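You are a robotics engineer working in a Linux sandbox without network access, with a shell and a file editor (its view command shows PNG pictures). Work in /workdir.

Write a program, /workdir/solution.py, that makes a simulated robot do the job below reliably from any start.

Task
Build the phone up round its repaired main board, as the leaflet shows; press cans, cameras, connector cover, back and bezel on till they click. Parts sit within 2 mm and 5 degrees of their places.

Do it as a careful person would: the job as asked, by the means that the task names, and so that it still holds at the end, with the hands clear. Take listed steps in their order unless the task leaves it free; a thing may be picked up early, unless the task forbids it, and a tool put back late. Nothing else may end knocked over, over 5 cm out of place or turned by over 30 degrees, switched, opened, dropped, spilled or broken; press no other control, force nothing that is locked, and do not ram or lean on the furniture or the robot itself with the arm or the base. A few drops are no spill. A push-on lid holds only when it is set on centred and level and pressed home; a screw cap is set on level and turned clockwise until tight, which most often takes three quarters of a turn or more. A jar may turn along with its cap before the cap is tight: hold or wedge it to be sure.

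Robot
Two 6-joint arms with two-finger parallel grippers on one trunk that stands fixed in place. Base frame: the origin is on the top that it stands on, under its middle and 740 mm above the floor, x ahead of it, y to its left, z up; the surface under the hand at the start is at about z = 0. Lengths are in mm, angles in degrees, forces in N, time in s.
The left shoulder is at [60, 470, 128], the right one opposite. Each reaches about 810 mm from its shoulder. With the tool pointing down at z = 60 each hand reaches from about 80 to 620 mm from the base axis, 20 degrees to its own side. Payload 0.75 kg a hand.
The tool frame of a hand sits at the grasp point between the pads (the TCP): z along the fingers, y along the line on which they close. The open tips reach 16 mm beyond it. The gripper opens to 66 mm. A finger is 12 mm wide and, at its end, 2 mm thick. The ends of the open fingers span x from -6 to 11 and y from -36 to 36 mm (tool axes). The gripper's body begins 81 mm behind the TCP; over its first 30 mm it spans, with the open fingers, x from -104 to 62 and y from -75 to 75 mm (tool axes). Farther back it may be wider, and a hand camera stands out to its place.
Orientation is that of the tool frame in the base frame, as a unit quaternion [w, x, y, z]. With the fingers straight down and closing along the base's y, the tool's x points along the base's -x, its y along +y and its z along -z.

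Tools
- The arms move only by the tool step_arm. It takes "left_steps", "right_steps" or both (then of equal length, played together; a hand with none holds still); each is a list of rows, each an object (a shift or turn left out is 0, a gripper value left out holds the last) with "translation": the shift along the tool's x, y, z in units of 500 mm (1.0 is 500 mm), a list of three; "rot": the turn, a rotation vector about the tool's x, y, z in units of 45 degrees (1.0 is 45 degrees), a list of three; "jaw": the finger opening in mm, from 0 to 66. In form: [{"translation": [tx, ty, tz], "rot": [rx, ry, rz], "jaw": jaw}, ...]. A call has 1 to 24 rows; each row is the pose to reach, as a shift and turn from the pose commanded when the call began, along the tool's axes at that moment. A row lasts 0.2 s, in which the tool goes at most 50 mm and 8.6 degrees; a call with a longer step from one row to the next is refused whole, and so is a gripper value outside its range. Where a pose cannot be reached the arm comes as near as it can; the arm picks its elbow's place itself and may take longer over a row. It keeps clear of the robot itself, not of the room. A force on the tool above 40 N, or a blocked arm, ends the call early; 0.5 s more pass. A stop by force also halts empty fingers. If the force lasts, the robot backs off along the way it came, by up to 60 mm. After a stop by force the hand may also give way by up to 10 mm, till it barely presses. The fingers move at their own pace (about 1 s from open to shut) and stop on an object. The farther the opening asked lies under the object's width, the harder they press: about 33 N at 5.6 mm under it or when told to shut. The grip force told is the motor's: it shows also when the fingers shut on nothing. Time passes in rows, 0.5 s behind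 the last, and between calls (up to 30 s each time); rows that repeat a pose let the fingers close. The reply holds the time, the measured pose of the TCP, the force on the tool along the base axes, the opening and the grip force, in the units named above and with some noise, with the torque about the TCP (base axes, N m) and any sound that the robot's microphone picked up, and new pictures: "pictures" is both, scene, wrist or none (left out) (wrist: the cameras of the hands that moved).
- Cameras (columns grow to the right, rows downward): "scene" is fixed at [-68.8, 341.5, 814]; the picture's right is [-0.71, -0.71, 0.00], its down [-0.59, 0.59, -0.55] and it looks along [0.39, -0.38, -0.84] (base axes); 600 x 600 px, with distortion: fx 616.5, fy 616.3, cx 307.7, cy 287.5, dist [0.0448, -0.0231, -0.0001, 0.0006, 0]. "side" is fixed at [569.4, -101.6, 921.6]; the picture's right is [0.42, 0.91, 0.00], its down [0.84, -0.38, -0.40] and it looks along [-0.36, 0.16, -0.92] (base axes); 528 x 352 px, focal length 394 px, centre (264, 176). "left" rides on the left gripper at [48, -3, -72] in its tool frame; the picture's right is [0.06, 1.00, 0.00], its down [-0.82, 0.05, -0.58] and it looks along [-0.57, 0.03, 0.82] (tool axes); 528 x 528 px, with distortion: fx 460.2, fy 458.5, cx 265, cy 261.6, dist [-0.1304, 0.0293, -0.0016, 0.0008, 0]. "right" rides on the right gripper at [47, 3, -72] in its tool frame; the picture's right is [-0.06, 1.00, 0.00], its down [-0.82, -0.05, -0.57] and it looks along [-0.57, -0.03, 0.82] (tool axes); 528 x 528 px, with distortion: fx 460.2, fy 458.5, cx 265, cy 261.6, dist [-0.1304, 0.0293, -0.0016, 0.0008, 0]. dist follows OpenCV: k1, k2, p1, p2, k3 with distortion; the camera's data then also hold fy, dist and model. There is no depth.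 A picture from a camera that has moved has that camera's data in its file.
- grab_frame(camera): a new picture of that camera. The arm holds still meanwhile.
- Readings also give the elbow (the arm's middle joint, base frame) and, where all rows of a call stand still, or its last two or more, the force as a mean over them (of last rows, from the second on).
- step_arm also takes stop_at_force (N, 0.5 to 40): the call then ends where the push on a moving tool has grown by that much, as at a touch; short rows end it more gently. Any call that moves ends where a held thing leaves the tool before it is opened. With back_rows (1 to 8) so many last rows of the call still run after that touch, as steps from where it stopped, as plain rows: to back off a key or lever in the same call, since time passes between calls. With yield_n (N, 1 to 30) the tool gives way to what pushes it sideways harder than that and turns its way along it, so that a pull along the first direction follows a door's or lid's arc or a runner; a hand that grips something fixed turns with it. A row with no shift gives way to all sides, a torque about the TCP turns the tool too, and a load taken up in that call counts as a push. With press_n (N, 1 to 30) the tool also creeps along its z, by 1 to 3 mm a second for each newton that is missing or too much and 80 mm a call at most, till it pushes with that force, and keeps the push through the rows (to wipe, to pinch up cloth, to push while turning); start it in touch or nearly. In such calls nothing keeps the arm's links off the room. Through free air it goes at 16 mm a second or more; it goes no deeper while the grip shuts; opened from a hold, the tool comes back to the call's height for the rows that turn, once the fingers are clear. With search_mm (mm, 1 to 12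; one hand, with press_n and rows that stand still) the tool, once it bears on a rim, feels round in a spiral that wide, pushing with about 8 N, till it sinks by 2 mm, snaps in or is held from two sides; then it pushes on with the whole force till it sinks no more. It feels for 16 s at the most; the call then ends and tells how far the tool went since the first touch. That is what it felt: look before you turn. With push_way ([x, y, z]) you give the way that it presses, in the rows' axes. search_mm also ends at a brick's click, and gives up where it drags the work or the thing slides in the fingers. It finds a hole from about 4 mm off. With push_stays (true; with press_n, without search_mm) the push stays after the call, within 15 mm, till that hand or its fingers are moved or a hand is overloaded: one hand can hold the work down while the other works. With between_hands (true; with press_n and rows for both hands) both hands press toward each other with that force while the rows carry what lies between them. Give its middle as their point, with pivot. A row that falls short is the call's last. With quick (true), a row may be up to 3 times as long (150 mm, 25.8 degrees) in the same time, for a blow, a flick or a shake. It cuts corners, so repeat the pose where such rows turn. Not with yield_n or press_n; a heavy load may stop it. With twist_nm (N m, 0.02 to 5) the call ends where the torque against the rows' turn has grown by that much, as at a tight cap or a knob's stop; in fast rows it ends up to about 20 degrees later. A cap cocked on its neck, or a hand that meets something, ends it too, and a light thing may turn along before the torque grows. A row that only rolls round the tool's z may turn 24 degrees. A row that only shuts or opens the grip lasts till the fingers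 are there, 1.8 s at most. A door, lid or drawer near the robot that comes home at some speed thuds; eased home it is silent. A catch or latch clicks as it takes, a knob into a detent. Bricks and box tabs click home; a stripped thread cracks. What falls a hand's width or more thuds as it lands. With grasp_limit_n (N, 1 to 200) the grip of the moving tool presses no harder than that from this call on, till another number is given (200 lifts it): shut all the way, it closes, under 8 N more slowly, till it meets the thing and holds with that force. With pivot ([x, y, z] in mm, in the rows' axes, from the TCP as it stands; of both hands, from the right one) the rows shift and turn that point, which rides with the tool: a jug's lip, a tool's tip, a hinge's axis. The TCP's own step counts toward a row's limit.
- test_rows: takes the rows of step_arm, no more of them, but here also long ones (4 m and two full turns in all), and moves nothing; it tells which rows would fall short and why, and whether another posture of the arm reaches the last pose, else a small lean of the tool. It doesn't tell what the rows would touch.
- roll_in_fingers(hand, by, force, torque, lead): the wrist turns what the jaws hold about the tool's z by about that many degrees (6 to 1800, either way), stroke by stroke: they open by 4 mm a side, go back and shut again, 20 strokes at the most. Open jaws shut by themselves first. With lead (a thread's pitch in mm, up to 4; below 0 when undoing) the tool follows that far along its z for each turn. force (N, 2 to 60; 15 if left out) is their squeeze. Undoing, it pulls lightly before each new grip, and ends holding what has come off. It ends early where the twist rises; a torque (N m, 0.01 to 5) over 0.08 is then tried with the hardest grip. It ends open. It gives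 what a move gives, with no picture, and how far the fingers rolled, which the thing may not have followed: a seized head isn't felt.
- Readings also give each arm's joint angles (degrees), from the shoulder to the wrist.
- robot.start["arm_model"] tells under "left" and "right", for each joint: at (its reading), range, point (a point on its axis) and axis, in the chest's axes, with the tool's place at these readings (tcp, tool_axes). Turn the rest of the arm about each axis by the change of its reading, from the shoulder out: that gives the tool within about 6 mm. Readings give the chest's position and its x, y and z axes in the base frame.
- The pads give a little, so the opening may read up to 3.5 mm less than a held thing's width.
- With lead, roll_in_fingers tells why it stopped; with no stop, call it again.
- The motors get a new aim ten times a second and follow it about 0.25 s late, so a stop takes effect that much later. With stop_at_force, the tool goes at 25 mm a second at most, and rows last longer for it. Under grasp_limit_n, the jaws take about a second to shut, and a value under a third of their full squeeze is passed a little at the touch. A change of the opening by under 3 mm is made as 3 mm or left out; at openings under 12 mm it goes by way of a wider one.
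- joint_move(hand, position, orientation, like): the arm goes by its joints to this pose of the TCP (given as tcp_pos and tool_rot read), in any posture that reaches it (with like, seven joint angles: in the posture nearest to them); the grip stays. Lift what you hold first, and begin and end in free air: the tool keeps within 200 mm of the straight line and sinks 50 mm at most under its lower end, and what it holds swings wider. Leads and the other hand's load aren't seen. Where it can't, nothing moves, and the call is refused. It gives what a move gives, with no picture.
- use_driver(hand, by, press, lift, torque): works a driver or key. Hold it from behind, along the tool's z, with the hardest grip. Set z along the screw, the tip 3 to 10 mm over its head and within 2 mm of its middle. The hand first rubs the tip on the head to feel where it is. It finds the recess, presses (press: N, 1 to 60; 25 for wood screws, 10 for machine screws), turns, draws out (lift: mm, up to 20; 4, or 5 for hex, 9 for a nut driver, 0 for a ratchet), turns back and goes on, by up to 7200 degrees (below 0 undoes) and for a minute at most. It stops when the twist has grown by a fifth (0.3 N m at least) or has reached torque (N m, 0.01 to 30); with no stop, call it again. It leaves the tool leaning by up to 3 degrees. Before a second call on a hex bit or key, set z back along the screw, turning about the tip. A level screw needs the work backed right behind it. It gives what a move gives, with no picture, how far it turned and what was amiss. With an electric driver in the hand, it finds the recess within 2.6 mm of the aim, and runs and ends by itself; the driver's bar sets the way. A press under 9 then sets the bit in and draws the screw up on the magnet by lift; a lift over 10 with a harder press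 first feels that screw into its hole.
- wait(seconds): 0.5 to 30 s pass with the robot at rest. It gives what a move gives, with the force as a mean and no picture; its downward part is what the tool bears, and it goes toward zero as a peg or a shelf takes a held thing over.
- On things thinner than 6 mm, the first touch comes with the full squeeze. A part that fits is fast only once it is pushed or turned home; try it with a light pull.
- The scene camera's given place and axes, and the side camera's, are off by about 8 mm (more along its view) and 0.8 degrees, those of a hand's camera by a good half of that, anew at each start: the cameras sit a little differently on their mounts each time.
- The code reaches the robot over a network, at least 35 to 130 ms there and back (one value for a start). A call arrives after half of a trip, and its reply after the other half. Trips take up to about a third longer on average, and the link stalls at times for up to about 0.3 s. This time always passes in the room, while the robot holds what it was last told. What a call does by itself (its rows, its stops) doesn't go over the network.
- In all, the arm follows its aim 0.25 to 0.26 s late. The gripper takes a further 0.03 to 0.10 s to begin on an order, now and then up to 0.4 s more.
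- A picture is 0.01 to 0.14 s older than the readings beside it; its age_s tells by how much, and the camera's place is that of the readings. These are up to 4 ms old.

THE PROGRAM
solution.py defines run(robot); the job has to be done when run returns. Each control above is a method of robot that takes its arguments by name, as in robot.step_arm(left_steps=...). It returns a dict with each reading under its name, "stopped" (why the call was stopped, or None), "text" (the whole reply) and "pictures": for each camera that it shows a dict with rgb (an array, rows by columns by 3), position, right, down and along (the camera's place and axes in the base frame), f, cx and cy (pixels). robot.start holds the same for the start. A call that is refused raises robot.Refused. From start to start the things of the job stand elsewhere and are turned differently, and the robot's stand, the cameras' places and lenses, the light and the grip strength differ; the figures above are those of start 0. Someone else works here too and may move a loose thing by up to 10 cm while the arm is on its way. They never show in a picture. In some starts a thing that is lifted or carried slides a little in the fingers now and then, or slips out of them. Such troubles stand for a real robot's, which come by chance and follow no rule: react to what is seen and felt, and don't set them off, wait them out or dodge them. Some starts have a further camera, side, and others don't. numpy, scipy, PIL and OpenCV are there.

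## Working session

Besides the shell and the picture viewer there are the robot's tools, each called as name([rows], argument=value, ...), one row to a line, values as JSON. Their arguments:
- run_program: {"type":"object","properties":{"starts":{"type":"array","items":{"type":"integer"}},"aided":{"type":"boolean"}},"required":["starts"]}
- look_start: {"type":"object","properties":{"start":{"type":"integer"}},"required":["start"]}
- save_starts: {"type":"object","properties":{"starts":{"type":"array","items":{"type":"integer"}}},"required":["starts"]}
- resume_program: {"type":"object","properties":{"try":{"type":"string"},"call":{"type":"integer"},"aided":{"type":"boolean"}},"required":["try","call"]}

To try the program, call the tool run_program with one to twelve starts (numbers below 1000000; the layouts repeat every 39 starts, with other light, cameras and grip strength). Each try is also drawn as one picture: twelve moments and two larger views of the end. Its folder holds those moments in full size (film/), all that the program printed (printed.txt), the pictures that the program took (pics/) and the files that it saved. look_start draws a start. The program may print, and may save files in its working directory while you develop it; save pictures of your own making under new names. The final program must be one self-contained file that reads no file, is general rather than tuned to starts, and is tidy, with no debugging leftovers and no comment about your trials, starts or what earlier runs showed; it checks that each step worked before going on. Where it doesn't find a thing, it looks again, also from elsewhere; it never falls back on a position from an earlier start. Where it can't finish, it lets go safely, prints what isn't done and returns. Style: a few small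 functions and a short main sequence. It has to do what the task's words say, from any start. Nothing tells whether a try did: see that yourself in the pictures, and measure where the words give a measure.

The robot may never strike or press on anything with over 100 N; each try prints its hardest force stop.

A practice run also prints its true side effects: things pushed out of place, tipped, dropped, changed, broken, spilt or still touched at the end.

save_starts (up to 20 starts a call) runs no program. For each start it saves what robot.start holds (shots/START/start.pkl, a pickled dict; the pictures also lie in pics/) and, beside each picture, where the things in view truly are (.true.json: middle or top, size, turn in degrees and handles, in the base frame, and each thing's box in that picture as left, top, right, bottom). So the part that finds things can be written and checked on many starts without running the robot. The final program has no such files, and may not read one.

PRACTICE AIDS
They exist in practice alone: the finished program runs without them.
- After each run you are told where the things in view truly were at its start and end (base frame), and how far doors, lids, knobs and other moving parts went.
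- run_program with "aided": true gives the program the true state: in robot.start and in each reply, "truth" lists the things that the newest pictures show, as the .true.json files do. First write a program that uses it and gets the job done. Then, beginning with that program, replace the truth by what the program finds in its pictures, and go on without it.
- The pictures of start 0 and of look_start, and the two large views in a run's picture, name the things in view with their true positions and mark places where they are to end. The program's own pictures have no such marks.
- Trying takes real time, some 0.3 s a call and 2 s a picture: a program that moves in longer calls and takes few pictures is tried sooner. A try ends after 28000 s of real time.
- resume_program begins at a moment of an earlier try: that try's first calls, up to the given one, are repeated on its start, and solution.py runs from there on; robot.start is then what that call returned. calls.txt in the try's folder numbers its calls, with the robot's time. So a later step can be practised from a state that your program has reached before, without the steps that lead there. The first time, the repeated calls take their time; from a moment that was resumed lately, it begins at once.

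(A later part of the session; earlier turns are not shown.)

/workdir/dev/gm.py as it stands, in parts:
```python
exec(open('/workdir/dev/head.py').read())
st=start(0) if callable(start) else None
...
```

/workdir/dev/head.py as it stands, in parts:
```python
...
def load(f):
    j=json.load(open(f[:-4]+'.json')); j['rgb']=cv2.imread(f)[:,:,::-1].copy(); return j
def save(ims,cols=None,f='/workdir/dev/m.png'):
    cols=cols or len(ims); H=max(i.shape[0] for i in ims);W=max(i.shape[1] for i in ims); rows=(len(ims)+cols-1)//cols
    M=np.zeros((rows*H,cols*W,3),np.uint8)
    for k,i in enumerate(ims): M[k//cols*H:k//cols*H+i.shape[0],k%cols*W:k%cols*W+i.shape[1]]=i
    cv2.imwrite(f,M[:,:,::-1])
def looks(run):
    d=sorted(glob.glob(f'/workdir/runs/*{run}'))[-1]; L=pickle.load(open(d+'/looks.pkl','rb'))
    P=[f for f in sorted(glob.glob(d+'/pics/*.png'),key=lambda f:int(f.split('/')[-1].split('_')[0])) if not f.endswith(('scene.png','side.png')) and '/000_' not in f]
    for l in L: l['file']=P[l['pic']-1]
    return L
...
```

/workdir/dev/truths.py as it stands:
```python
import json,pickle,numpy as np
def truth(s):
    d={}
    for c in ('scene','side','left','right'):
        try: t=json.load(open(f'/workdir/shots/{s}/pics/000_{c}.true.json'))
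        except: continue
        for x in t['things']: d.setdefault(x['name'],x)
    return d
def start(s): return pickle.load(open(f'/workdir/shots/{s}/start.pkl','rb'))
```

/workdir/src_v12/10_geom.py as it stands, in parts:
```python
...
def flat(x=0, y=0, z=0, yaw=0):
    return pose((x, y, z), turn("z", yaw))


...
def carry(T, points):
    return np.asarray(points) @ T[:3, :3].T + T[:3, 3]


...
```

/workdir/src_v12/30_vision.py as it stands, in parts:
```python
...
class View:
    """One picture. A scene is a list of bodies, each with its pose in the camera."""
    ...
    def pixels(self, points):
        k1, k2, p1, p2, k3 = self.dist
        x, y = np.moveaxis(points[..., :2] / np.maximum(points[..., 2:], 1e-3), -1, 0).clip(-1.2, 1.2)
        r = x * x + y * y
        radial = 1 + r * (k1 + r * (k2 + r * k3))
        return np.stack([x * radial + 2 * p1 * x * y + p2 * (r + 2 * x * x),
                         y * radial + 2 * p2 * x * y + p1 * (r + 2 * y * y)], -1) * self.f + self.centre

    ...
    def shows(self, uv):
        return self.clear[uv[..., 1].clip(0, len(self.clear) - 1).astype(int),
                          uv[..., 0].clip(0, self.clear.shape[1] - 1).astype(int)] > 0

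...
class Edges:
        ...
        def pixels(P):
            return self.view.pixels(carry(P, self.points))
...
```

run_program(starts=[179,180,181,182,183,184,185,186,187,188,189,190])

```text
start 179: the program ran to its end; ended at 1505 s after 1003 calls; force stops 0; side effects: none; picture: runs/067_start179/film.png
truly, at the start (base frame, mm): repaired main board middle [169.0, 203.0, 16.0], turned -108.0 degrees; phone earpiece middle [258.0, 88.0, 15.0], turned -108.0 degrees; coin motor middle [145.0, 127.0, 15.0], turned -108.0 degrees; loudspeaker box middle [338.0, 155.0, 16.0], turned -108.0 degrees; small charging board middle [316.0, 88.0, 15.0], turned -108.0 degrees; flat phone battery middle [259.0, -178.0, 15.0], turned -93.0 degrees; charging coil plate middle [339.0, -182.0, 13.0], turned -93.0 degrees; sim card carrier middle [424.0, -174.0, 15.0], turned -93.0 degrees; large shield can middle [234.0, 193.0, 14.0], turned -108.0 degrees; small shield can middle [221.0, 150.0, 14.0], turned -108.0 degrees; connector cover middle [206.0, 105.0, 14.0], turned -108.0 degrees; large camera middle [287.0, 176.0, 15.0], turned -108.0 degrees; small camera middle [273.0, 133.0, 15.0], turned -108.0 degrees; teal phone back middle [304.0, -275.0, 14.0], turned -93.0 degrees; camera bezel middle [426.0, -246.0, 14.0], turned -93.0 degrees; open phone frame middle [358.0, -50.0, 27.0], turned -90.0 degrees
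truly, at the end (base frame, mm): repaired main board middle [398.0, -51.0, 28.0], turned -90.0 degrees; coin motor middle [315.0, -33.0, 27.0], turned -90.0 degrees; loudspeaker box middle [297.0, -32.0, 28.0], turned -90.0 degrees; small charging board middle [296.0, -62.0, 27.0], turned -91.0 degrees; flat phone battery middle [351.0, -50.0, 27.0], turned -91.0 degrees; charging coil plate middle [351.0, -50.0, 30.0], turned -90.0 degrees; sim card carrier middle [315.0, -70.0, 27.0], turned -90.0 degrees; large shield can middle [403.0, -52.0, 27.0], turned -90.0 degrees; connector cover middle [385.0, -52.0, 27.0], turned -90.0 degrees; small camera middle [391.0, -32.0, 28.0], turned -90.0 degrees; teal phone back middle [358.0, -50.0, 32.0], turned -91.0 degrees; camera bezel middle [400.0, -32.0, 34.0], turned -89.0 degrees; wide parts board middle [337.0, -232.0, 7.0], turned -93.0 degrees; black spacer middle [343.0, -527.0, 10.0], turned -90.0 degrees; small heat pad middle [275.0, -553.0, 10.0], turned -90.0 degrees; thumb nut middle [391.0, -527.0, 12.0], turned -90.0 degrees
battery: stopped in row 8 (right hand): the held thing left the tool
The phone is built up.

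start 180: the program ran to its end; ended at 1509 s after 965 calls; force stops 1, the hardest at 40 N; side effects: none; picture: runs/067_start180/film.png
truly, at the start (base frame, mm): repaired main board middle [184.0, 196.0, 16.0], turned -106.0 degrees; phone earpiece middle [277.0, 84.0, 15.0], turned -106.0 degrees; coin motor middle [162.0, 119.0, 15.0], turned -106.0 degrees; loudspeaker box middle [354.0, 154.0, 16.0], turned -106.0 degrees; small charging board middle [335.0, 87.0, 15.0], turned -106.0 degrees; flat phone battery middle [188.0, -193.0, 15.0], turned -98.0 degrees; charging coil plate middle [267.0, -205.0, 13.0], turned -98.0 degrees; sim card carrier middle [353.0, -206.0, 15.0], turned -98.0 degrees; large shield can middle [249.0, 188.0, 14.0], turned -106.0 degrees; small shield can middle [237.0, 145.0, 14.0], turned -106.0 degrees; connector cover middle [224.0, 99.0, 14.0], turned -106.0 degrees; large camera middle [302.0, 174.0, 15.0], turned -106.0 degrees; small camera middle [290.0, 130.0, 15.0], turned -106.0 degrees; teal phone back middle [224.0, -295.0, 14.0], turned -98.0 degrees; camera bezel middle [347.0, -278.0, 14.0], turned -98.0 degrees; open phone frame middle [308.0, -50.0, 27.0], turned -90.0 degrees
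truly, at the end (base frame, mm): repaired main board middle [349.0, -51.0, 28.0], turned -90.0 degrees; coin motor middle [266.0, -33.0, 27.0], turned -90.0 degrees; loudspeaker box middle [247.0, -32.0, 28.0], turned -90.0 degrees; small charging board middle [246.0, -62.0, 27.0], turned -90.0 degrees; flat phone battery middle [301.0, -50.0, 27.0], turned -91.0 degrees; charging coil plate middle [301.0, -50.0, 30.0], turned -90.0 degrees; sim card carrier middle [266.0, -69.0, 27.0], turned -90.0 degrees; large shield can middle [354.0, -52.0, 27.0], turned -90.0 degrees; teal phone back middle [308.0, -50.0, 32.0], turned -90.0 degrees; camera bezel middle [350.0, -32.0, 34.0], turned -91.0 degrees; wide parts board middle [260.0, -255.0, 7.0], turned -98.0 degrees; black spacer middle [293.0, -527.0, 10.0], turned -90.0 degrees; thumb nut middle [341.0, -527.0, 12.0], turned -90.0 degrees; small heat pad middle [225.0, -553.0, 10.0], turned -90.0 degrees; black spacer middle [293.0, -572.0, 10.0], turned -90.0 degrees; thumb nut middle [341.0, -572.0, 12.0], turned -90.0 degrees
connector cover: stopped in row 3 (right hand): the force on the tool passed its limit at 40 N (the readings are from after the stop)
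The phone is built up.

start 181: the program ran to its end; ended at 1526 s after 1025 calls; force stops 0; side effects: none; picture: runs/067_start181/film.png
truly, at the start (base frame, mm): repaired main board middle [255.0, 249.0, 16.0], turned -110.0 degrees; phone earpiece middle [340.0, 130.0, 15.0], turned -110.0 degrees; coin motor middle [228.0, 173.0, 15.0], turned -110.0 degrees; loudspeaker box middle [422.0, 195.0, 16.0], turned -110.0 degrees; small charging board middle [398.0, 129.0, 15.0], turned -110.0 degrees; flat phone battery middle [260.0, -222.0, 15.0], turned -69.0 degrees; charging coil plate middle [334.0, -193.0, 13.0], turned -69.0 degrees; sim card carrier middle [409.0, -151.0, 15.0], turned -69.0 degrees; large shield can middle [320.0, 236.0, 14.0], turned -110.0 degrees; small shield can middle [305.0, 194.0, 14.0], turned -110.0 degrees; connector cover middle [289.0, 149.0, 14.0], turned -110.0 degrees; large camera middle [372.0, 218.0, 15.0], turned -110.0 degrees; small camera middle [357.0, 175.0, 15.0], turned -110.0 degrees; teal phone back middle [341.0, -293.0, 14.0], turned -69.0 degrees; camera bezel middle [440.0, -216.0, 14.0], turned -69.0 degrees; open phone frame middle [358.0, 0.0, 27.0], turned -90.0 degrees
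truly, at the end (base frame, mm): repaired main board middle [398.0, 1.0, 28.0], turned -90.0 degrees; loudspeaker box middle [297.0, 18.0, 28.0], turned -90.0 degrees; small charging board middle [297.0, -12.0, 27.0], turned -90.0 degrees; flat phone battery middle [351.0, 0.0, 27.0], turned -90.0 degrees; charging coil plate middle [352.0, 1.0, 30.0], turned -90.0 degrees; sim card carrier middle [315.0, -19.0, 27.0], turned -90.0 degrees; large shield can middle [403.0, 0.0, 27.0], turned -91.0 degrees; small shield can middle [394.0, -19.0, 27.0], turned -90.0 degrees; teal phone back middle [358.0, 0.0, 32.0], turned -90.0 degrees; camera bezel middle [399.0, 19.0, 34.0], turned -90.0 degrees; small heat pad middle [275.0, -503.0, 10.0], turned -90.0 degrees; black spacer middle [343.0, -477.0, 10.0], turned -90.0 degrees; thumb nut middle [391.0, -477.0, 12.0], turned -90.0 degrees; wide parts board middle [353.0, -240.0, 7.0], turned -69.0 degrees; black spacer middle [343.0, -522.0, 10.0], turned -90.0 degrees; thumb nut middle [391.0, -522.0, 12.0], turned -90.0 degrees
coin motor: stopped in row 6 (left hand): the held thing left the tool
The phone is built up.

start 182: the program ran to its end; ended at 1448 s after 931 calls; force stops 0; side effects: none; picture: runs/067_start182/film.png
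truly, at the start (base frame, mm): repaired main board middle [210.0, 206.0, 16.0], turned -108.0 degrees; phone earpiece middle [299.0, 90.0, 15.0], turned -108.0 degrees; coin motor middle [185.0, 129.0, 15.0], turned -108.0 degrees; loudspeaker box middle [378.0, 157.0, 16.0], turned -108.0 degrees; small charging board middle [356.0, 90.0, 15.0], turned -108.0 degrees; flat phone battery middle [119.0, -212.0, 15.0], turned -86.0 degrees; charging coil plate middle [199.0, -207.0, 13.0], turned -86.0 degrees; sim card carrier middle [283.0, -190.0, 15.0], turned -86.0 degrees; large shield can middle [275.0, 195.0, 14.0], turned -108.0 degrees; small shield can middle [261.0, 152.0, 14.0], turned -108.0 degrees; connector cover middle [246.0, 107.0, 14.0], turned -108.0 degrees; large camera middle [327.0, 178.0, 15.0], turned -108.0 degrees; small camera middle [313.0, 135.0, 15.0], turned -108.0 degrees; teal phone back middle [175.0, -304.0, 14.0], turned -86.0 degrees; camera bezel middle [292.0, -261.0, 14.0], turned -86.0 degrees; open phone frame middle [308.0, -50.0, 27.0], turned -90.0 degrees
truly, at the end (base frame, mm): repaired main board middle [348.0, -51.0, 28.0], turned -90.0 degrees; coin motor middle [265.0, -34.0, 27.0], turned -91.0 degrees; loudspeaker box middle [246.0, -33.0, 28.0], turned -90.0 degrees; small charging board middle [246.0, -63.0, 27.0], turned -89.0 degrees; flat phone battery middle [301.0, -51.0, 27.0], turned -90.0 degrees; charging coil plate middle [301.0, -51.0, 30.0], turned -90.0 degrees; sim card carrier middle [265.0, -70.0, 27.0], turned -90.0 degrees; large shield can middle [353.0, -52.0, 27.0], turned -89.0 degrees; teal phone back middle [308.0, -50.0, 32.0], turned -90.0 degrees; camera bezel middle [350.0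, -32.0, 34.0], turned -90.0 degrees; wide parts board middle [202.0, -257.0, 7.0], turned -86.0 degrees; black spacer middle [293.0, -527.0, 10.0], turned -90.0 degrees; thumb nut middle [341.0, -527.0, 12.0], turned -90.0 degrees; small heat pad middle [225.0, -553.0, 10.0], turned -90.0 degrees; black spacer middle [293.0, -572.0, 10.0], turned -90.0 degrees; thumb nut middle [341.0, -572.0, 12.0], turned -90.0 degrees
The phone is built up.

start 183: the program ran to its end; ended at 1513 s after 1012 calls; force stops 0; side effects: none; picture: runs/067_start183/film.png
truly, at the start (base frame, mm): repaired main board middle [147.0, 187.0, 16.0], turned -90.0 degrees; phone earpiece middle [268.0, 105.0, 15.0], turned -90.0 degrees; coin motor middle [148.0, 107.0, 15.0], turned -90.0 degrees; loudspeaker box middle [322.0, 194.0, 16.0], turned -90.0 degrees; small charging board middle [323.0, 124.0, 15.0], turned -90.0 degrees; flat phone battery middle [238.0, -161.0, 15.0], turned -101.0 degrees; charging coil plate middle [316.0, -176.0, 13.0], turned -101.0 degrees; sim card carrier middle [402.0, -181.0, 15.0], turned -101.0 degrees; large shield can middle [212.0, 198.0, 14.0], turned -90.0 degrees; small shield can middle [213.0, 153.0, 14.0], turned -90.0 degrees; connector cover middle [213.0, 105.0, 14.0], turned -90.0 degrees; large camera middle [267.0, 198.0, 15.0], turned -90.0 degrees; small camera middle [268.0, 153.0, 15.0], turned -90.0 degrees; teal phone back middle [269.0, -264.0, 14.0], turned -101.0 degrees; camera bezel middle [393.0, -252.0, 14.0], turned -101.0 degrees; open phone frame middle [308.0, -50.0, 27.0], turned -90.0 degrees
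truly, at the end (base frame, mm): repaired main board middle [348.0, -50.0, 28.0], turned -90.0 degrees; coin motor middle [265.0, -34.0, 27.0], turned -90.0 degrees; loudspeaker box middle [247.0, -33.0, 28.0], turned -90.0 degrees; small charging board middle [246.0, -62.0, 27.0], turned -90.0 degrees; flat phone battery middle [301.0, -51.0, 27.0], turned -90.0 degrees; charging coil plate middle [301.0, -51.0, 30.0], turned -90.0 degrees; sim card carrier middle [266.0, -70.0, 27.0], turned -90.0 degrees; large shield can middle [353.0, -51.0, 27.0], turned -90.0 degrees; teal phone back middle [308.0, -50.0, 32.0], turned -90.0 degrees; camera bezel middle [349.0, -32.0, 34.0], turned -91.0 degrees; wide parts board middle [307.0, -225.0, 7.0], turned -101.0 degrees; black spacer middle [293.0, -527.0, 10.0], turned -90.0 degrees; thumb nut middle [341.0, -527.0, 12.0], turned -90.0 degrees; small heat pad middle [225.0, -553.0, 10.0], turned -90.0 degrees; black spacer middle [293.0, -572.0, 10.0], turned -90.0 degrees; thumb nut middle [341.0, -572.0, 12.0], turned -90.0 degrees
SIM carrier: the SIM carrier is not where it should be
The phone is built up.

start 184: the program ran to its end; ended at 1465 s after 976 calls; force stops 0; side effects: none; picture: runs/067_start184/film.png
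truly, at the start (base frame, mm): repaired main board middle [217.0, 177.0, 16.0], turned -87.0 degrees; phone earpiece middle [341.0, 100.0, 15.0], turned -87.0 degrees; coin motor middle [221.0, 97.0, 15.0], turned -87.0 degrees; loudspeaker box middle [391.0, 191.0, 16.0], turned -87.0 degrees; small charging board middle [395.0, 121.0, 15.0], turned -87.0 degrees; flat phone battery middle [206.0, -230.0, 15.0], turned -78.0 degrees; charging coil plate middle [284.0, -214.0, 13.0], turned -78.0 degrees; sim card carrier middle [365.0, -184.0, 15.0], turned -78.0 degrees; large shield can middle [281.0, 190.0, 14.0], turned -87.0 degrees; small shield can middle [283.0, 145.0, 14.0], turned -87.0 degrees; connector cover middle [286.0, 97.0, 14.0], turned -87.0 degrees; large camera middle [336.0, 193.0, 15.0], turned -87.0 degrees; small camera middle [338.0, 148.0, 15.0], turned -87.0 degrees; teal phone back middle [275.0, -313.0, 14.0], turned -78.0 degrees; camera bezel middle [385.0, -253.0, 14.0], turned -78.0 degrees; open phone frame middle [308.0, -50.0, 27.0], turned -90.0 degrees
truly, at the end (base frame, mm): repaired main board middle [349.0, -51.0, 28.0], turned -90.0 degrees; coin motor middle [266.0, -34.0, 27.0], turned -90.0 degrees; loudspeaker box middle [247.0, -33.0, 28.0], turned -90.0 degrees; small charging board middle [247.0, -63.0, 27.0], turned -90.0 degrees; flat phone battery middle [302.0, -50.0, 27.0], turned -90.0 degrees; charging coil plate middle [302.0, -51.0, 30.0], turned -90.0 degrees; sim card carrier middle [266.0, -70.0, 27.0], turned -90.0 degrees; large shield can middle [354.0, -52.0, 27.0], turned -90.0 degrees; connector cover middle [335.0, -52.0, 27.0], turned -90.0 degrees; teal phone back middle [308.0, -50.0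, 32.0], turned -90.0 degrees; camera bezel middle [350.0, -31.0, 34.0], turned -90.0 degrees; wide parts board middle [295.0, -262.0, 7.0], turned -78.0 degrees; black spacer middle [293.0, -527.0, 10.0], turned -90.0 degrees; thumb nut middle [341.0, -527.0, 12.0], turned -90.0 degrees; small heat pad middle [225.0, -553.0, 10.0], turned -90.0 degrees; black spacer middle [293.0, -572.0, 10.0], turned -90.0 degrees
The phone is built up.

start 185: the program ran to its end; ended at 1475 s after 978 calls; force stops 0; side effects: none; picture: runs/067_start185/film.png
truly, at the start (base frame, mm): repaired main board middle [224.0, 171.0, 16.0], turned -64.0 degrees; phone earpiece middle [368.0, 150.0, 15.0], turned -64.0 degrees; coin motor middle [259.0, 99.0, 15.0], turned -64.0 degrees; loudspeaker box middle [379.0, 253.0, 16.0], turned -64.0 degrees; small charging board middle [410.0, 190.0, 15.0], turned -64.0 degrees; flat phone battery middle [151.0, -149.0, 15.0], turned -93.0 degrees; charging coil plate middle [231.0, -152.0, 13.0], turned -93.0 degrees; sim card carrier middle [316.0, -144.0, 15.0], turned -93.0 degrees; large shield can middle [278.0, 209.0, 14.0], turned -64.0 degrees; small shield can middle [298.0, 168.0, 14.0], turned -64.0 degrees; connector cover middle [319.0, 125.0, 14.0], turned -64.0 degrees; large camera middle [327.0, 233.0, 15.0], turned -64.0 degrees; small camera middle [347.0, 193.0, 15.0], turned -64.0 degrees; teal phone back middle [196.0, -246.0, 14.0], turned -93.0 degrees; camera bezel middle [318.0, -216.0, 14.0], turned -93.0 degrees; open phone frame middle [308.0, -50.0, 27.0], turned -90.0 degrees
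truly, at the end (base frame, mm): repaired main board middle [348.0, -51.0, 28.0], turned -90.0 degrees; coin motor middle [265.0, -34.0, 27.0], turned -90.0 degrees; loudspeaker box middle [247.0, -33.0, 28.0], turned -90.0 degrees; small charging board middle [247.0, -62.0, 27.0], turned -91.0 degrees; flat phone battery middle [301.0, -50.0, 27.0], turned -90.0 degrees; charging coil plate middle [301.0, -51.0, 30.0], turned -90.0 degrees; sim card carrier middle [265.0, -70.0, 27.0], turned -90.0 degrees; large shield can middle [353.0, -52.0, 27.0], turned -90.0 degrees; small shield can middle [344.0, -71.0, 27.0], turned -90.0 degrees; large camera middle [357.0, -32.0, 28.0], turned -90.0 degrees; teal phone back middle [308.0, -50.0, 32.0], turned -90.0 degrees; camera bezel middle [349.0, -31.0, 34.0], turned -90.0 degrees; black spacer middle [293.0, -527.0, 10.0], turned -90.0 degrees; thumb nut middle [341.0, -527.0, 12.0], turned -90.0 degrees; small heat pad middle [225.0, -553.0, 10.0], turned -90.0 degrees; wide parts board middle [228.0, -202.0, 7.0], turned -93.0 degrees
The phone is built up.

start 186: the program ran to its end; ended at 1476 s after 940 calls; force stops 0; side effects: none; picture: runs/067_start186/film.png
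truly, at the start (base frame, mm): repaired main board middle [180.0, 172.0, 16.0], turned -90.0 degrees; phone earpiece middle [299.0, 88.0, 15.0], turned -90.0 degrees; coin motor middle [179.0, 92.0, 15.0], turned -90.0 degrees; loudspeaker box middle [355.0, 176.0, 16.0], turned -90.0 degrees; small charging board middle [354.0, 106.0, 15.0], turned -90.0 degrees; flat phone battery middle [126.0, -196.0, 15.0], turned -86.0 degrees; charging coil plate middle [206.0, -190.0, 13.0], turned -86.0 degrees; sim card carrier middle [290.0, -172.0, 15.0], turned -86.0 degrees; large shield can middle [245.0, 182.0, 14.0], turned -90.0 degrees; small shield can middle [245.0, 137.0, 14.0], turned -90.0 degrees; connector cover middle [244.0, 89.0, 14.0], turned -90.0 degrees; large camera middle [300.0, 181.0, 15.0], turned -90.0 degrees; small camera middle [300.0, 136.0, 15.0], turned -90.0 degrees; teal phone back middle [183.0, -287.0, 14.0], turned -86.0 degrees; camera bezel middle [300.0, -243.0, 14.0], turned -86.0 degrees; open phone frame middle [308.0, -50.0, 27.0], turned -90.0 degrees
truly, at the end (base frame, mm): repaired main board middle [349.0, -51.0, 28.0], turned -90.0 degrees; coin motor middle [265.0, -34.0, 27.0], turned -90.0 degrees; loudspeaker box middle [246.0, -33.0, 28.0], turned -90.0 degrees; small charging board middle [247.0, -62.0, 27.0], turned -90.0 degrees; flat phone battery middle [301.0, -50.0, 27.0], turned -90.0 degrees; charging coil plate middle [301.0, -51.0, 30.0], turned -90.0 degrees; sim card carrier middle [265.0, -70.0, 27.0], turned -90.0 degrees; large shield can middle [354.0, -52.0, 27.0], turned -90.0 degrees; connector cover middle [335.0, -52.0, 27.0], turned -89.0 degrees; small camera middle [341.0, -32.0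, 28.0], turned -90.0 degrees; teal phone back middle [308.0, -50.0, 32.0], turned -90.0 degrees; camera bezel middle [349.0, -31.0, 34.0], turned -89.0 degrees; wide parts board middle [210.0, -240.0, 7.0], turned -86.0 degrees; black spacer middle [293.0, -527.0, 10.0], turned -90.0 degrees; thumb nut middle [341.0, -527.0, 12.0], turned -90.0 degrees; small heat pad middle [225.0, -553.0, 10.0], turned -90.0 degrees
The phone is built up.

start 187: the program ran to its end; ended at 1456 s after 969 calls; force stops 0; side effects: none; picture: runs/067_start187/film.png
truly, at the start (base frame, mm): repaired main board middle [180.0, 137.0, 16.0], turned -69.0 degrees; phone earpiece middle [322.0, 102.0, 15.0], turned -69.0 degrees; coin motor middle [209.0, 62.0, 15.0], turned -69.0 degrees; loudspeaker box middle [342.0, 204.0, 16.0], turned -69.0 degrees; small charging board middle [367.0, 139.0, 15.0], turned -69.0 degrees; flat phone battery middle [225.0, -228.0, 15.0], turned -78.0 degrees; charging coil plate middle [303.0, -211.0, 13.0], turned -78.0 degrees; sim card carrier middle [383.0, -181.0, 15.0], turned -78.0 degrees; large shield can middle [237.0, 169.0, 14.0], turned -69.0 degrees; small shield can middle [253.0, 127.0, 14.0], turned -69.0 degrees; connector cover middle [270.0, 83.0, 14.0], turned -69.0 degrees; large camera middle [288.0, 189.0, 15.0], turned -69.0 degrees; small camera middle [305.0, 147.0, 15.0], turned -69.0 degrees; teal phone back middle [294.0, -310.0, 14.0], turned -78.0 degrees; camera bezel middle [403.0, -250.0, 14.0], turned -78.0 degrees; open phone frame middle [308.0, -50.0, 27.0], turned -90.0 degrees
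truly, at the end (base frame, mm): repaired main board middle [348.0, -51.0, 28.0], turned -90.0 degrees; coin motor middle [265.0, -33.0, 27.0], turned -90.0 degrees; loudspeaker box middle [247.0, -33.0, 28.0], turned -90.0 degrees; small charging board middle [247.0, -62.0, 27.0], turned -90.0 degrees; flat phone battery middle [301.0, -50.0, 27.0], turned -90.0 degrees; charging coil plate middle [301.0, -50.0, 30.0], turned -90.0 degrees; sim card carrier middle [266.0, -70.0, 27.0], turned -90.0 degrees; large shield can middle [353.0, -52.0, 27.0], turned -90.0 degrees; small shield can middle [344.0, -71.0, 27.0], turned -90.0 degrees; large camera middle [357.0, -32.0, 28.0], turned -90.0 degrees; teal phone back middle [308.0, -50.0, 32.0], turned -90.0 degrees; camera bezel middle [350.0, -32.0, 34.0], turned -90.0 degrees; wide parts board middle [313.0, -260.0, 7.0], turned -78.0 degrees; black spacer middle [293.0, -527.0, 10.0], turned -90.0 degrees; thumb nut middle [341.0, -527.0, 12.0], turned -90.0 degrees; small heat pad middle [225.0, -553.0, 10.0], turned -90.0 degrees
The phone is built up.

start 188: the program ran to its end; ended at 1448 s after 890 calls; force stops 1, the hardest at 40 N; side effects: none; picture: runs/067_start188/film.png
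truly, at the start (base frame, mm): repaired main board middle [152.0, 257.0, 16.0], turned -116.0 degrees; phone earpiece middle [223.0, 130.0, 15.0], turned -116.0 degrees; coin motor middle [117.0, 185.0, 15.0], turned -116.0 degrees; loudspeaker box middle [311.0, 185.0, 16.0], turned -116.0 degrees; small charging board middle [280.0, 122.0, 15.0], turned -116.0 degrees; flat phone battery middle [144.0, -135.0, 15.0], turned -82.0 degrees; charging coil plate middle [223.0, -124.0, 13.0], turned -82.0 degrees; sim card carrier middle [306.0, -100.0, 15.0], turned -82.0 degrees; large shield can middle [214.0, 237.0, 14.0], turned -116.0 degrees; small shield can middle [195.0, 197.0, 14.0], turned -116.0 degrees; connector cover middle [174.0, 154.0, 14.0], turned -116.0 degrees; large camera middle [264.0, 213.0, 15.0], turned -116.0 degrees; small camera middle [244.0, 173.0, 15.0], turned -116.0 degrees; teal phone back middle [206.0, -222.0, 14.0], turned -82.0 degrees; camera bezel middle [320.0, -171.0, 14.0], turned -82.0 degrees; thumb nut middle [341.0, -477.0, 12.0], turned -90.0 degrees
truly, at the end (base frame, mm): repaired main board middle [348.0, 0.0, 28.0], turned -90.0 degrees; loudspeaker box middle [247.0, 18.0, 28.0], turned -90.0 degrees; small charging board middle [247.0, -12.0, 27.0], turned -90.0 degrees; flat phone battery middle [301.0, 0.0, 27.0], turned -90.0 degrees; charging coil plate middle [301.0, 0.0, 30.0], turned -90.0 degrees; sim card carrier middle [265.0, -19.0, 27.0], turned -90.0 degrees; large shield can middle [353.0, -1.0, 27.0], turned -90.0 degrees; teal phone back middle [308.0, 0.0, 32.0], turned -90.0 degrees; camera bezel middle [349.0, 19.0, 34.0], turned -90.0 degrees; black spacer middle [293.0, -477.0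, 10.0], turned -90.0 degrees; thumb nut middle [341.0, -477.0, 12.0], turned -90.0 degrees; small heat pad middle [225.0, -503.0, 10.0], turned -90.0 degrees; black spacer middle [293.0, -522.0, 10.0], turned -90.0 degrees; thumb nut middle [341.0, -522.0, 12.0], turned -90.0 degrees; clamp parts board middle [323.0, -545.0, 7.0], turned -90.0 degrees; black spacer middle [293.0, -567.0, 10.0], turned -90.0 degrees
small can: stopped in row 4 (right hand): the force on the tool passed its limit at 40 N (the readings are from after the stop)
The phone is built up.

start 189: the program ran to its end; ended at 1506 s after 977 calls; force stops 0; side effects: none; picture: runs/067_start189/film.png
truly, at the start (base frame, mm): repaired main board middle [238.0, 225.0, 16.0], turned -91.0 degrees; phone earpiece middle [356.0, 139.0, 15.0], turned -91.0 degrees; coin motor middle [236.0, 145.0, 15.0], turned -91.0 degrees; loudspeaker box middle [413.0, 226.0, 16.0], turned -91.0 degrees; small charging board middle [412.0, 156.0, 15.0], turned -91.0 degrees; flat phone battery middle [230.0, -108.0, 15.0], turned -115.0 degrees; charging coil plate middle [302.0, -142.0, 13.0], turned -115.0 degrees; sim card carrier middle [384.0, -168.0, 15.0], turned -115.0 degrees; large shield can middle [304.0, 233.0, 14.0], turned -91.0 degrees; small shield can middle [303.0, 188.0, 14.0], turned -91.0 degrees; connector cover middle [301.0, 140.0, 14.0], turned -91.0 degrees; large camera middle [359.0, 232.0, 15.0], turned -91.0 degrees; small camera middle [358.0, 187.0, 15.0], turned -91.0 degrees; teal phone back middle [234.0, -215.0, 14.0], turned -115.0 degrees; camera bezel middle [358.0, -235.0, 14.0], turned -115.0 degrees; open phone frame middle [358.0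, 0.0, 27.0], turned -90.0 degrees
truly, at the end (base frame, mm): repaired main board middle [398.0, 0.0, 28.0], turned -90.0 degrees; loudspeaker box middle [297.0, 18.0, 28.0], turned -90.0 degrees; small charging board middle [297.0, -12.0, 27.0], turned -91.0 degrees; flat phone battery middle [351.0, 0.0, 27.0], turned -90.0 degrees; charging coil plate middle [351.0, 0.0, 30.0], turned -90.0 degrees; sim card carrier middle [315.0, -19.0, 27.0], turned -90.0 degrees; large shield can middle [403.0, -1.0, 27.0], turned -91.0 degrees; small shield can middle [394.0, -20.0, 27.0], turned -87.0 degrees; teal phone back middle [358.0, 0.0, 32.0], turned -90.0 degrees; camera bezel middle [400.0, 19.0, 34.0], turned -89.0 degrees; small heat pad middle [275.0, -503.0, 10.0], turned -90.0 degrees; black spacer middle [343.0, -477.0, 10.0], turned -90.0 degrees; thumb nut middle [391.0, -477.0, 12.0], turned -90.0 degrees; black spacer middle [343.0, -522.0, 10.0], turned -90.0 degrees; thumb nut middle [391.0, -522.0, 12.0], turned -90.0 degrees; wide parts board middle [281.0, -187.0, 7.0], turned -115.0 degrees
back: stopped in row 8 (right hand): the held thing left the tool
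The phone is built up.

start 190: the program ran to its end; ended at 1449 s after 963 calls; force stops 0; side effects: none; picture: runs/067_start190/film.png
truly, at the start (base frame, mm): repaired main board middle [193.0, 200.0, 16.0], turned -87.0 degrees; phone earpiece middle [318.0, 124.0, 15.0], turned -87.0 degrees; coin motor middle [198.0, 121.0, 15.0], turned -87.0 degrees; loudspeaker box middle [368.0, 215.0, 16.0], turned -87.0 degrees; small charging board middle [372.0, 145.0, 15.0], turned -87.0 degrees; flat phone battery middle [196.0, -206.0, 15.0], turned -112.0 degrees; charging coil plate middle [271.0, -235.0, 13.0], turned -112.0 degrees; sim card carrier middle [354.0, -255.0, 15.0], turned -112.0 degrees; large shield can middle [258.0, 214.0, 14.0], turned -87.0 degrees; small shield can middle [260.0, 169.0, 14.0], turned -87.0 degrees; connector cover middle [263.0, 121.0, 14.0], turned -87.0 degrees; large camera middle [313.0, 217.0, 15.0], turned -87.0 degrees; small camera middle [315.0, 172.0, 15.0], turned -87.0 degrees; teal phone back middle [208.0, -312.0, 14.0], turned -112.0 degrees; camera bezel middle [333.0, -324.0, 14.0], turned -112.0 degrees; open phone frame middle [308.0, -50.0, 27.0], turned -90.0 degrees
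truly, at the end (base frame, mm): repaired main board middle [348.0, -51.0, 28.0], turned -90.0 degrees; coin motor middle [265.0, -33.0, 27.0], turned -90.0 degrees; loudspeaker box middle [247.0, -33.0, 28.0], turned -90.0 degrees; small charging board middle [247.0, -62.0, 27.0], turned -91.0 degrees; flat phone battery middle [301.0, -50.0, 27.0], turned -90.0 degrees; charging coil plate middle [301.0, -50.0, 30.0], turned -90.0 degrees; sim card carrier middle [265.0, -69.0, 27.0], turned -90.0 degrees; large shield can middle [353.0, -52.0, 27.0], turned -90.0 degrees; small shield can middle [344.0, -71.0, 27.0], turned -90.0 degrees; connector cover middle [335.0, -52.0, 27.0], turned -90.0 degrees; large camera middle [357.0, -32.0, 28.0], turned -90.0 degrees; teal phone back middle [308.0, -50.0, 32.0], turned -90.0 degrees; camera bezel middle [349.0, -31.0, 34.0], turned -89.0 degrees; wide parts board middle [253.0, -281.0, 7.0], turned -111.0 degrees; black spacer middle [293.0, -527.0, 10.0], turned -90.0 degrees; thumb nut middle [341.0, -527.0, 12.0], turned -90.0 degrees
The phone is built up.
```

```bash
cd /workdir; cat > dev/ver.py <<'E'
exec(open('/workdir/dev/head.py').read())
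run=sys.argv[1]; end=sys.argv[2]; ims=[]
for d in sorted(glob.glob(f'/workdir/runs/{run}_start*')):
    s=int(d.split('start')[-1]); 
    P=[f for f in sorted(glob.glob(d+'/pics/*.png'),key=lambda f:int(f.split('/')[-1].split('_')[0])) if not f.endswith(('scene.png','side.png')) and '/000_' not in f]
    xy=eval(sys.argv[3])[s]; F=flat(*xy,0,-90); c=(0,45,27) if end=='top' else (0,-50,27)
    best=[]
    for k,f in enumerate(P):
        j=load(f); v=View(j); 
        U,W=np.meshgrid(np.arange(-45,45,1/4.4),np.arange(42,-42,-1/4.4)); pts=carry(inv(v.given)@F,np.dstack([U+c[0],W+c[1],0*U+c[2]])); uv=v.pixels(pts)
        if not v.shows(uv).mean()>.7: continue
        im=cv2.remap(j['rgb'],uv.astype('f4'),None,cv2.INTER_CUBIC); m=im[40:-40,60:-60].astype(float)
        dark=(m.max(2)<50).mean(); cyan=((m[...,2]>m[...,0]*1.7)&(m[...,1]>m[...,0]*1.7)&(m[...,1]>70)).mean()
        if cyan<.12 and dark<.62 and pts[...,2].mean()<190: best.append((k,dark,im,f))
    n=len(P); lo,hi=(float(x) for x in sys.argv[4:6])
    c=[b for b in best if lo*n<b[0]<hi*n] or best[-3:]
    k,dark,im,f=min(c,key=lambda b:b[1]); im=(255*(im/np.percentile(im,99.5)).clip(0,1)**.6).astype('uint8')
    cv2.putText(im,'%d %s %.2f'%(s,f.split('/')[-1][:-4],k/n),(4,16),0,.5,(255,255,0),1); ims.append(im)
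save(ims,4)
E
XY="{179:(358,-50),180:(308,-50),181:(358,0),182:(308,-50),183:(308,-50),184:(308,-50),185:(308,-50),186:(308,-50),187:(308,-50),188:(308,0),189:(358,0),190:(308,-50)}"; echo "$XY" > dev/xy067; time python3 dev/ver.py 067 top "$XY" .53 .85
```

```text
real	1m6.565s
user	1m3.489s
sys	0m3.081s
```

View /workdir/dev/m.png

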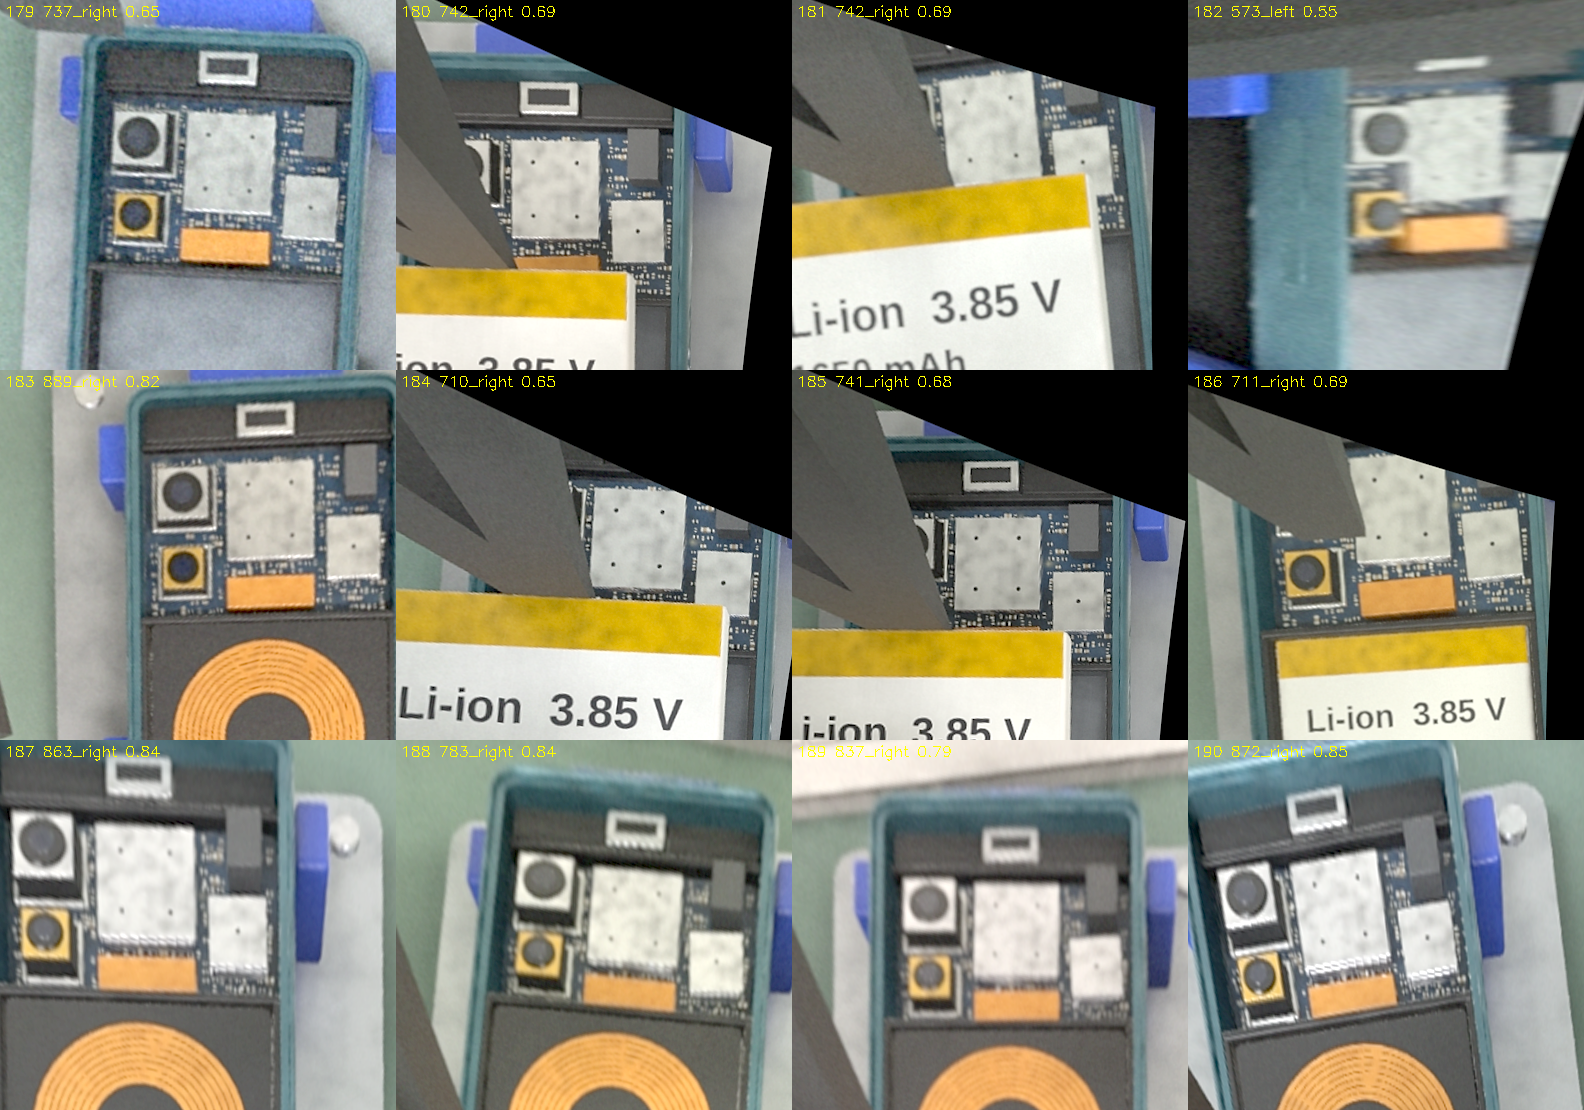

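```bash
cd /workdir && python3 dev/ver.py 067 top "$(cat dev/xy067)" .80 .88 && python3 - <<'E'
import cv2
m=cv2.imread('/workdir/dev/m.png'); H,W=m.shape[0]//3,m.shape[1]//4
t=[m[k//4*H:k//4*H+H,k%4*W:k%4*W+W] for k in (2,3,5,7)]
cv2.imwrite('/workdir/dev/m1.png',cv2.hconcat(t))
E
python3 dev/ver.py 067 bottom "$(cat dev/xy067)" .76 .88 && python3 -c "
import cv2
cv2.imwrite('/workdir/dev/m.png',cv2.vconcat([cv2.imread('/workdir/dev/m1.png'),cv2.imread('/workdir/dev/m.png')]))"
```

```text
(no output)
```

View /workdir/dev/m.png

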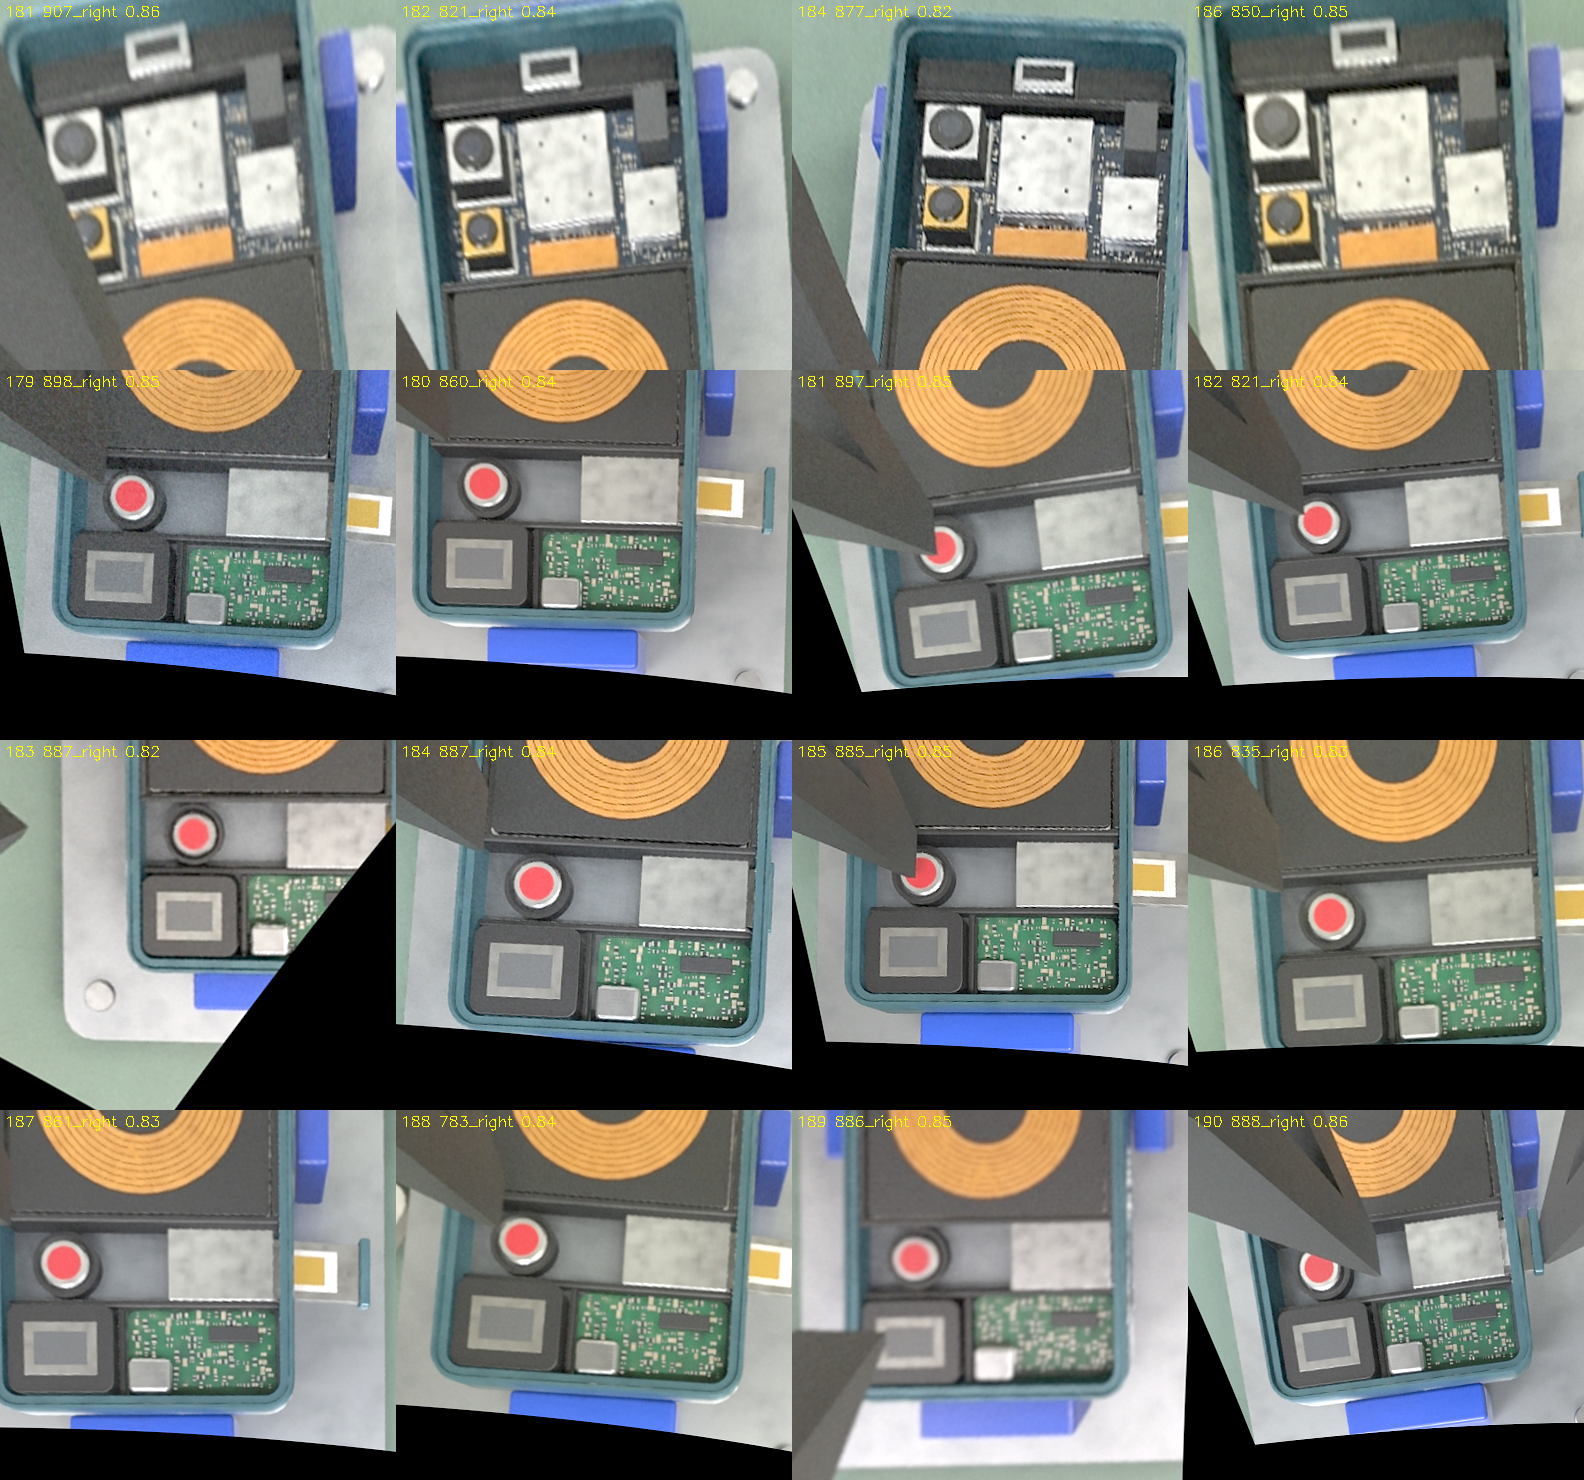

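View /workdir/runs/067_start181/film.png

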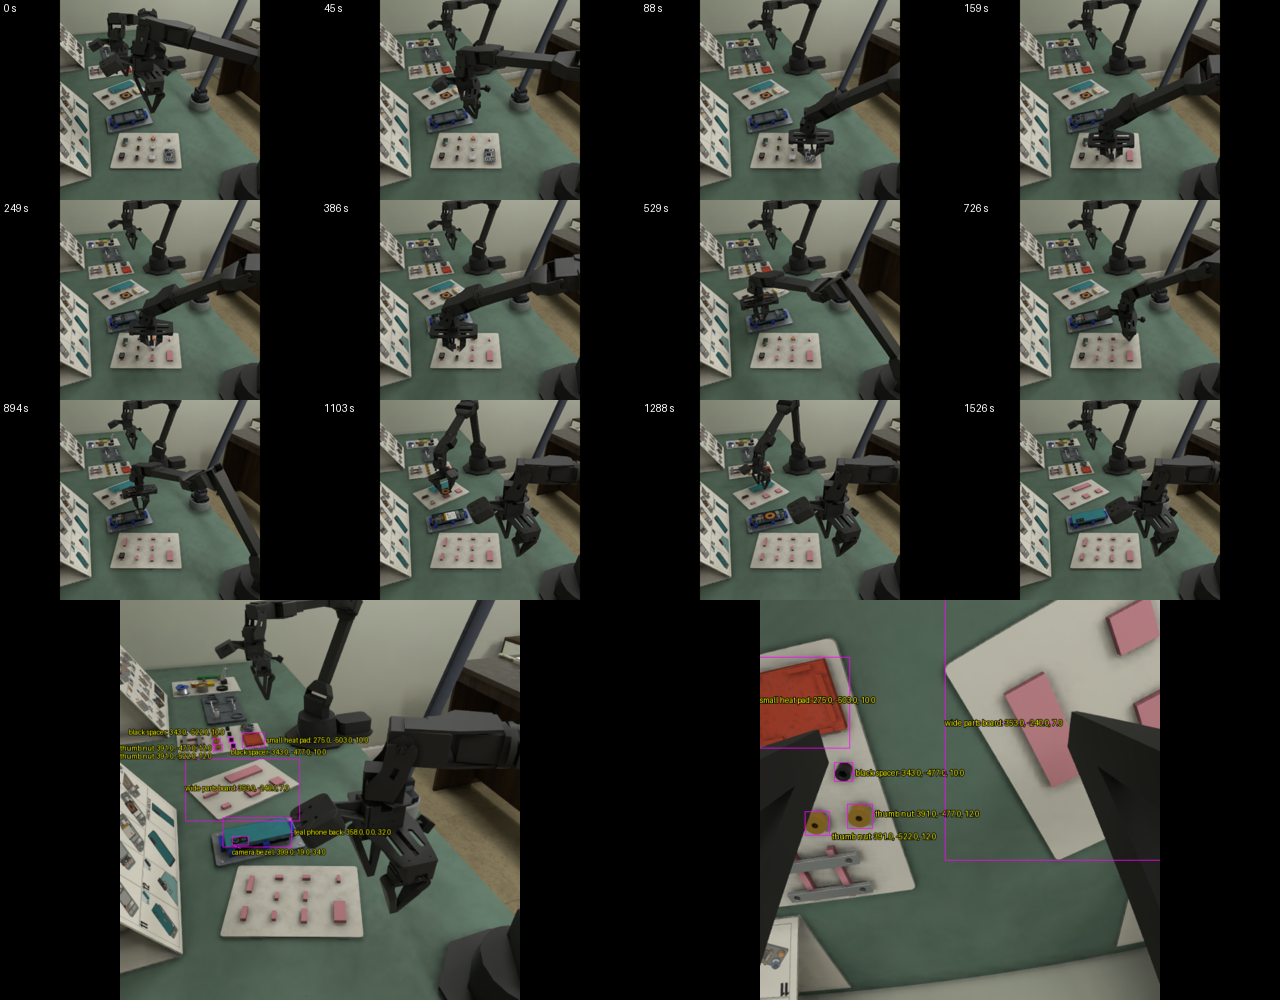

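```bash
cd /workdir && cmp solution.py runs/067_start190/solution.py && cmp solution.py runs/066_start167/solution.py && echo same && grep -nE "open\(|pickle|imread|imwrite|truth|TODO|debug|print\(" solution.py; grep -niE "#.*(run [0-9]|start [0-9]|trial|earlier)" solution.py; python3 -m pyflakes solution.py 2>/dev/null | head
```

```text
same
1588:            print(f"{part.name}: {trouble}")
1601:        print("The phone is built up.")
1603:        print(f"Not done, as {reason}:", ", ".join(part.name for part in todo))
```

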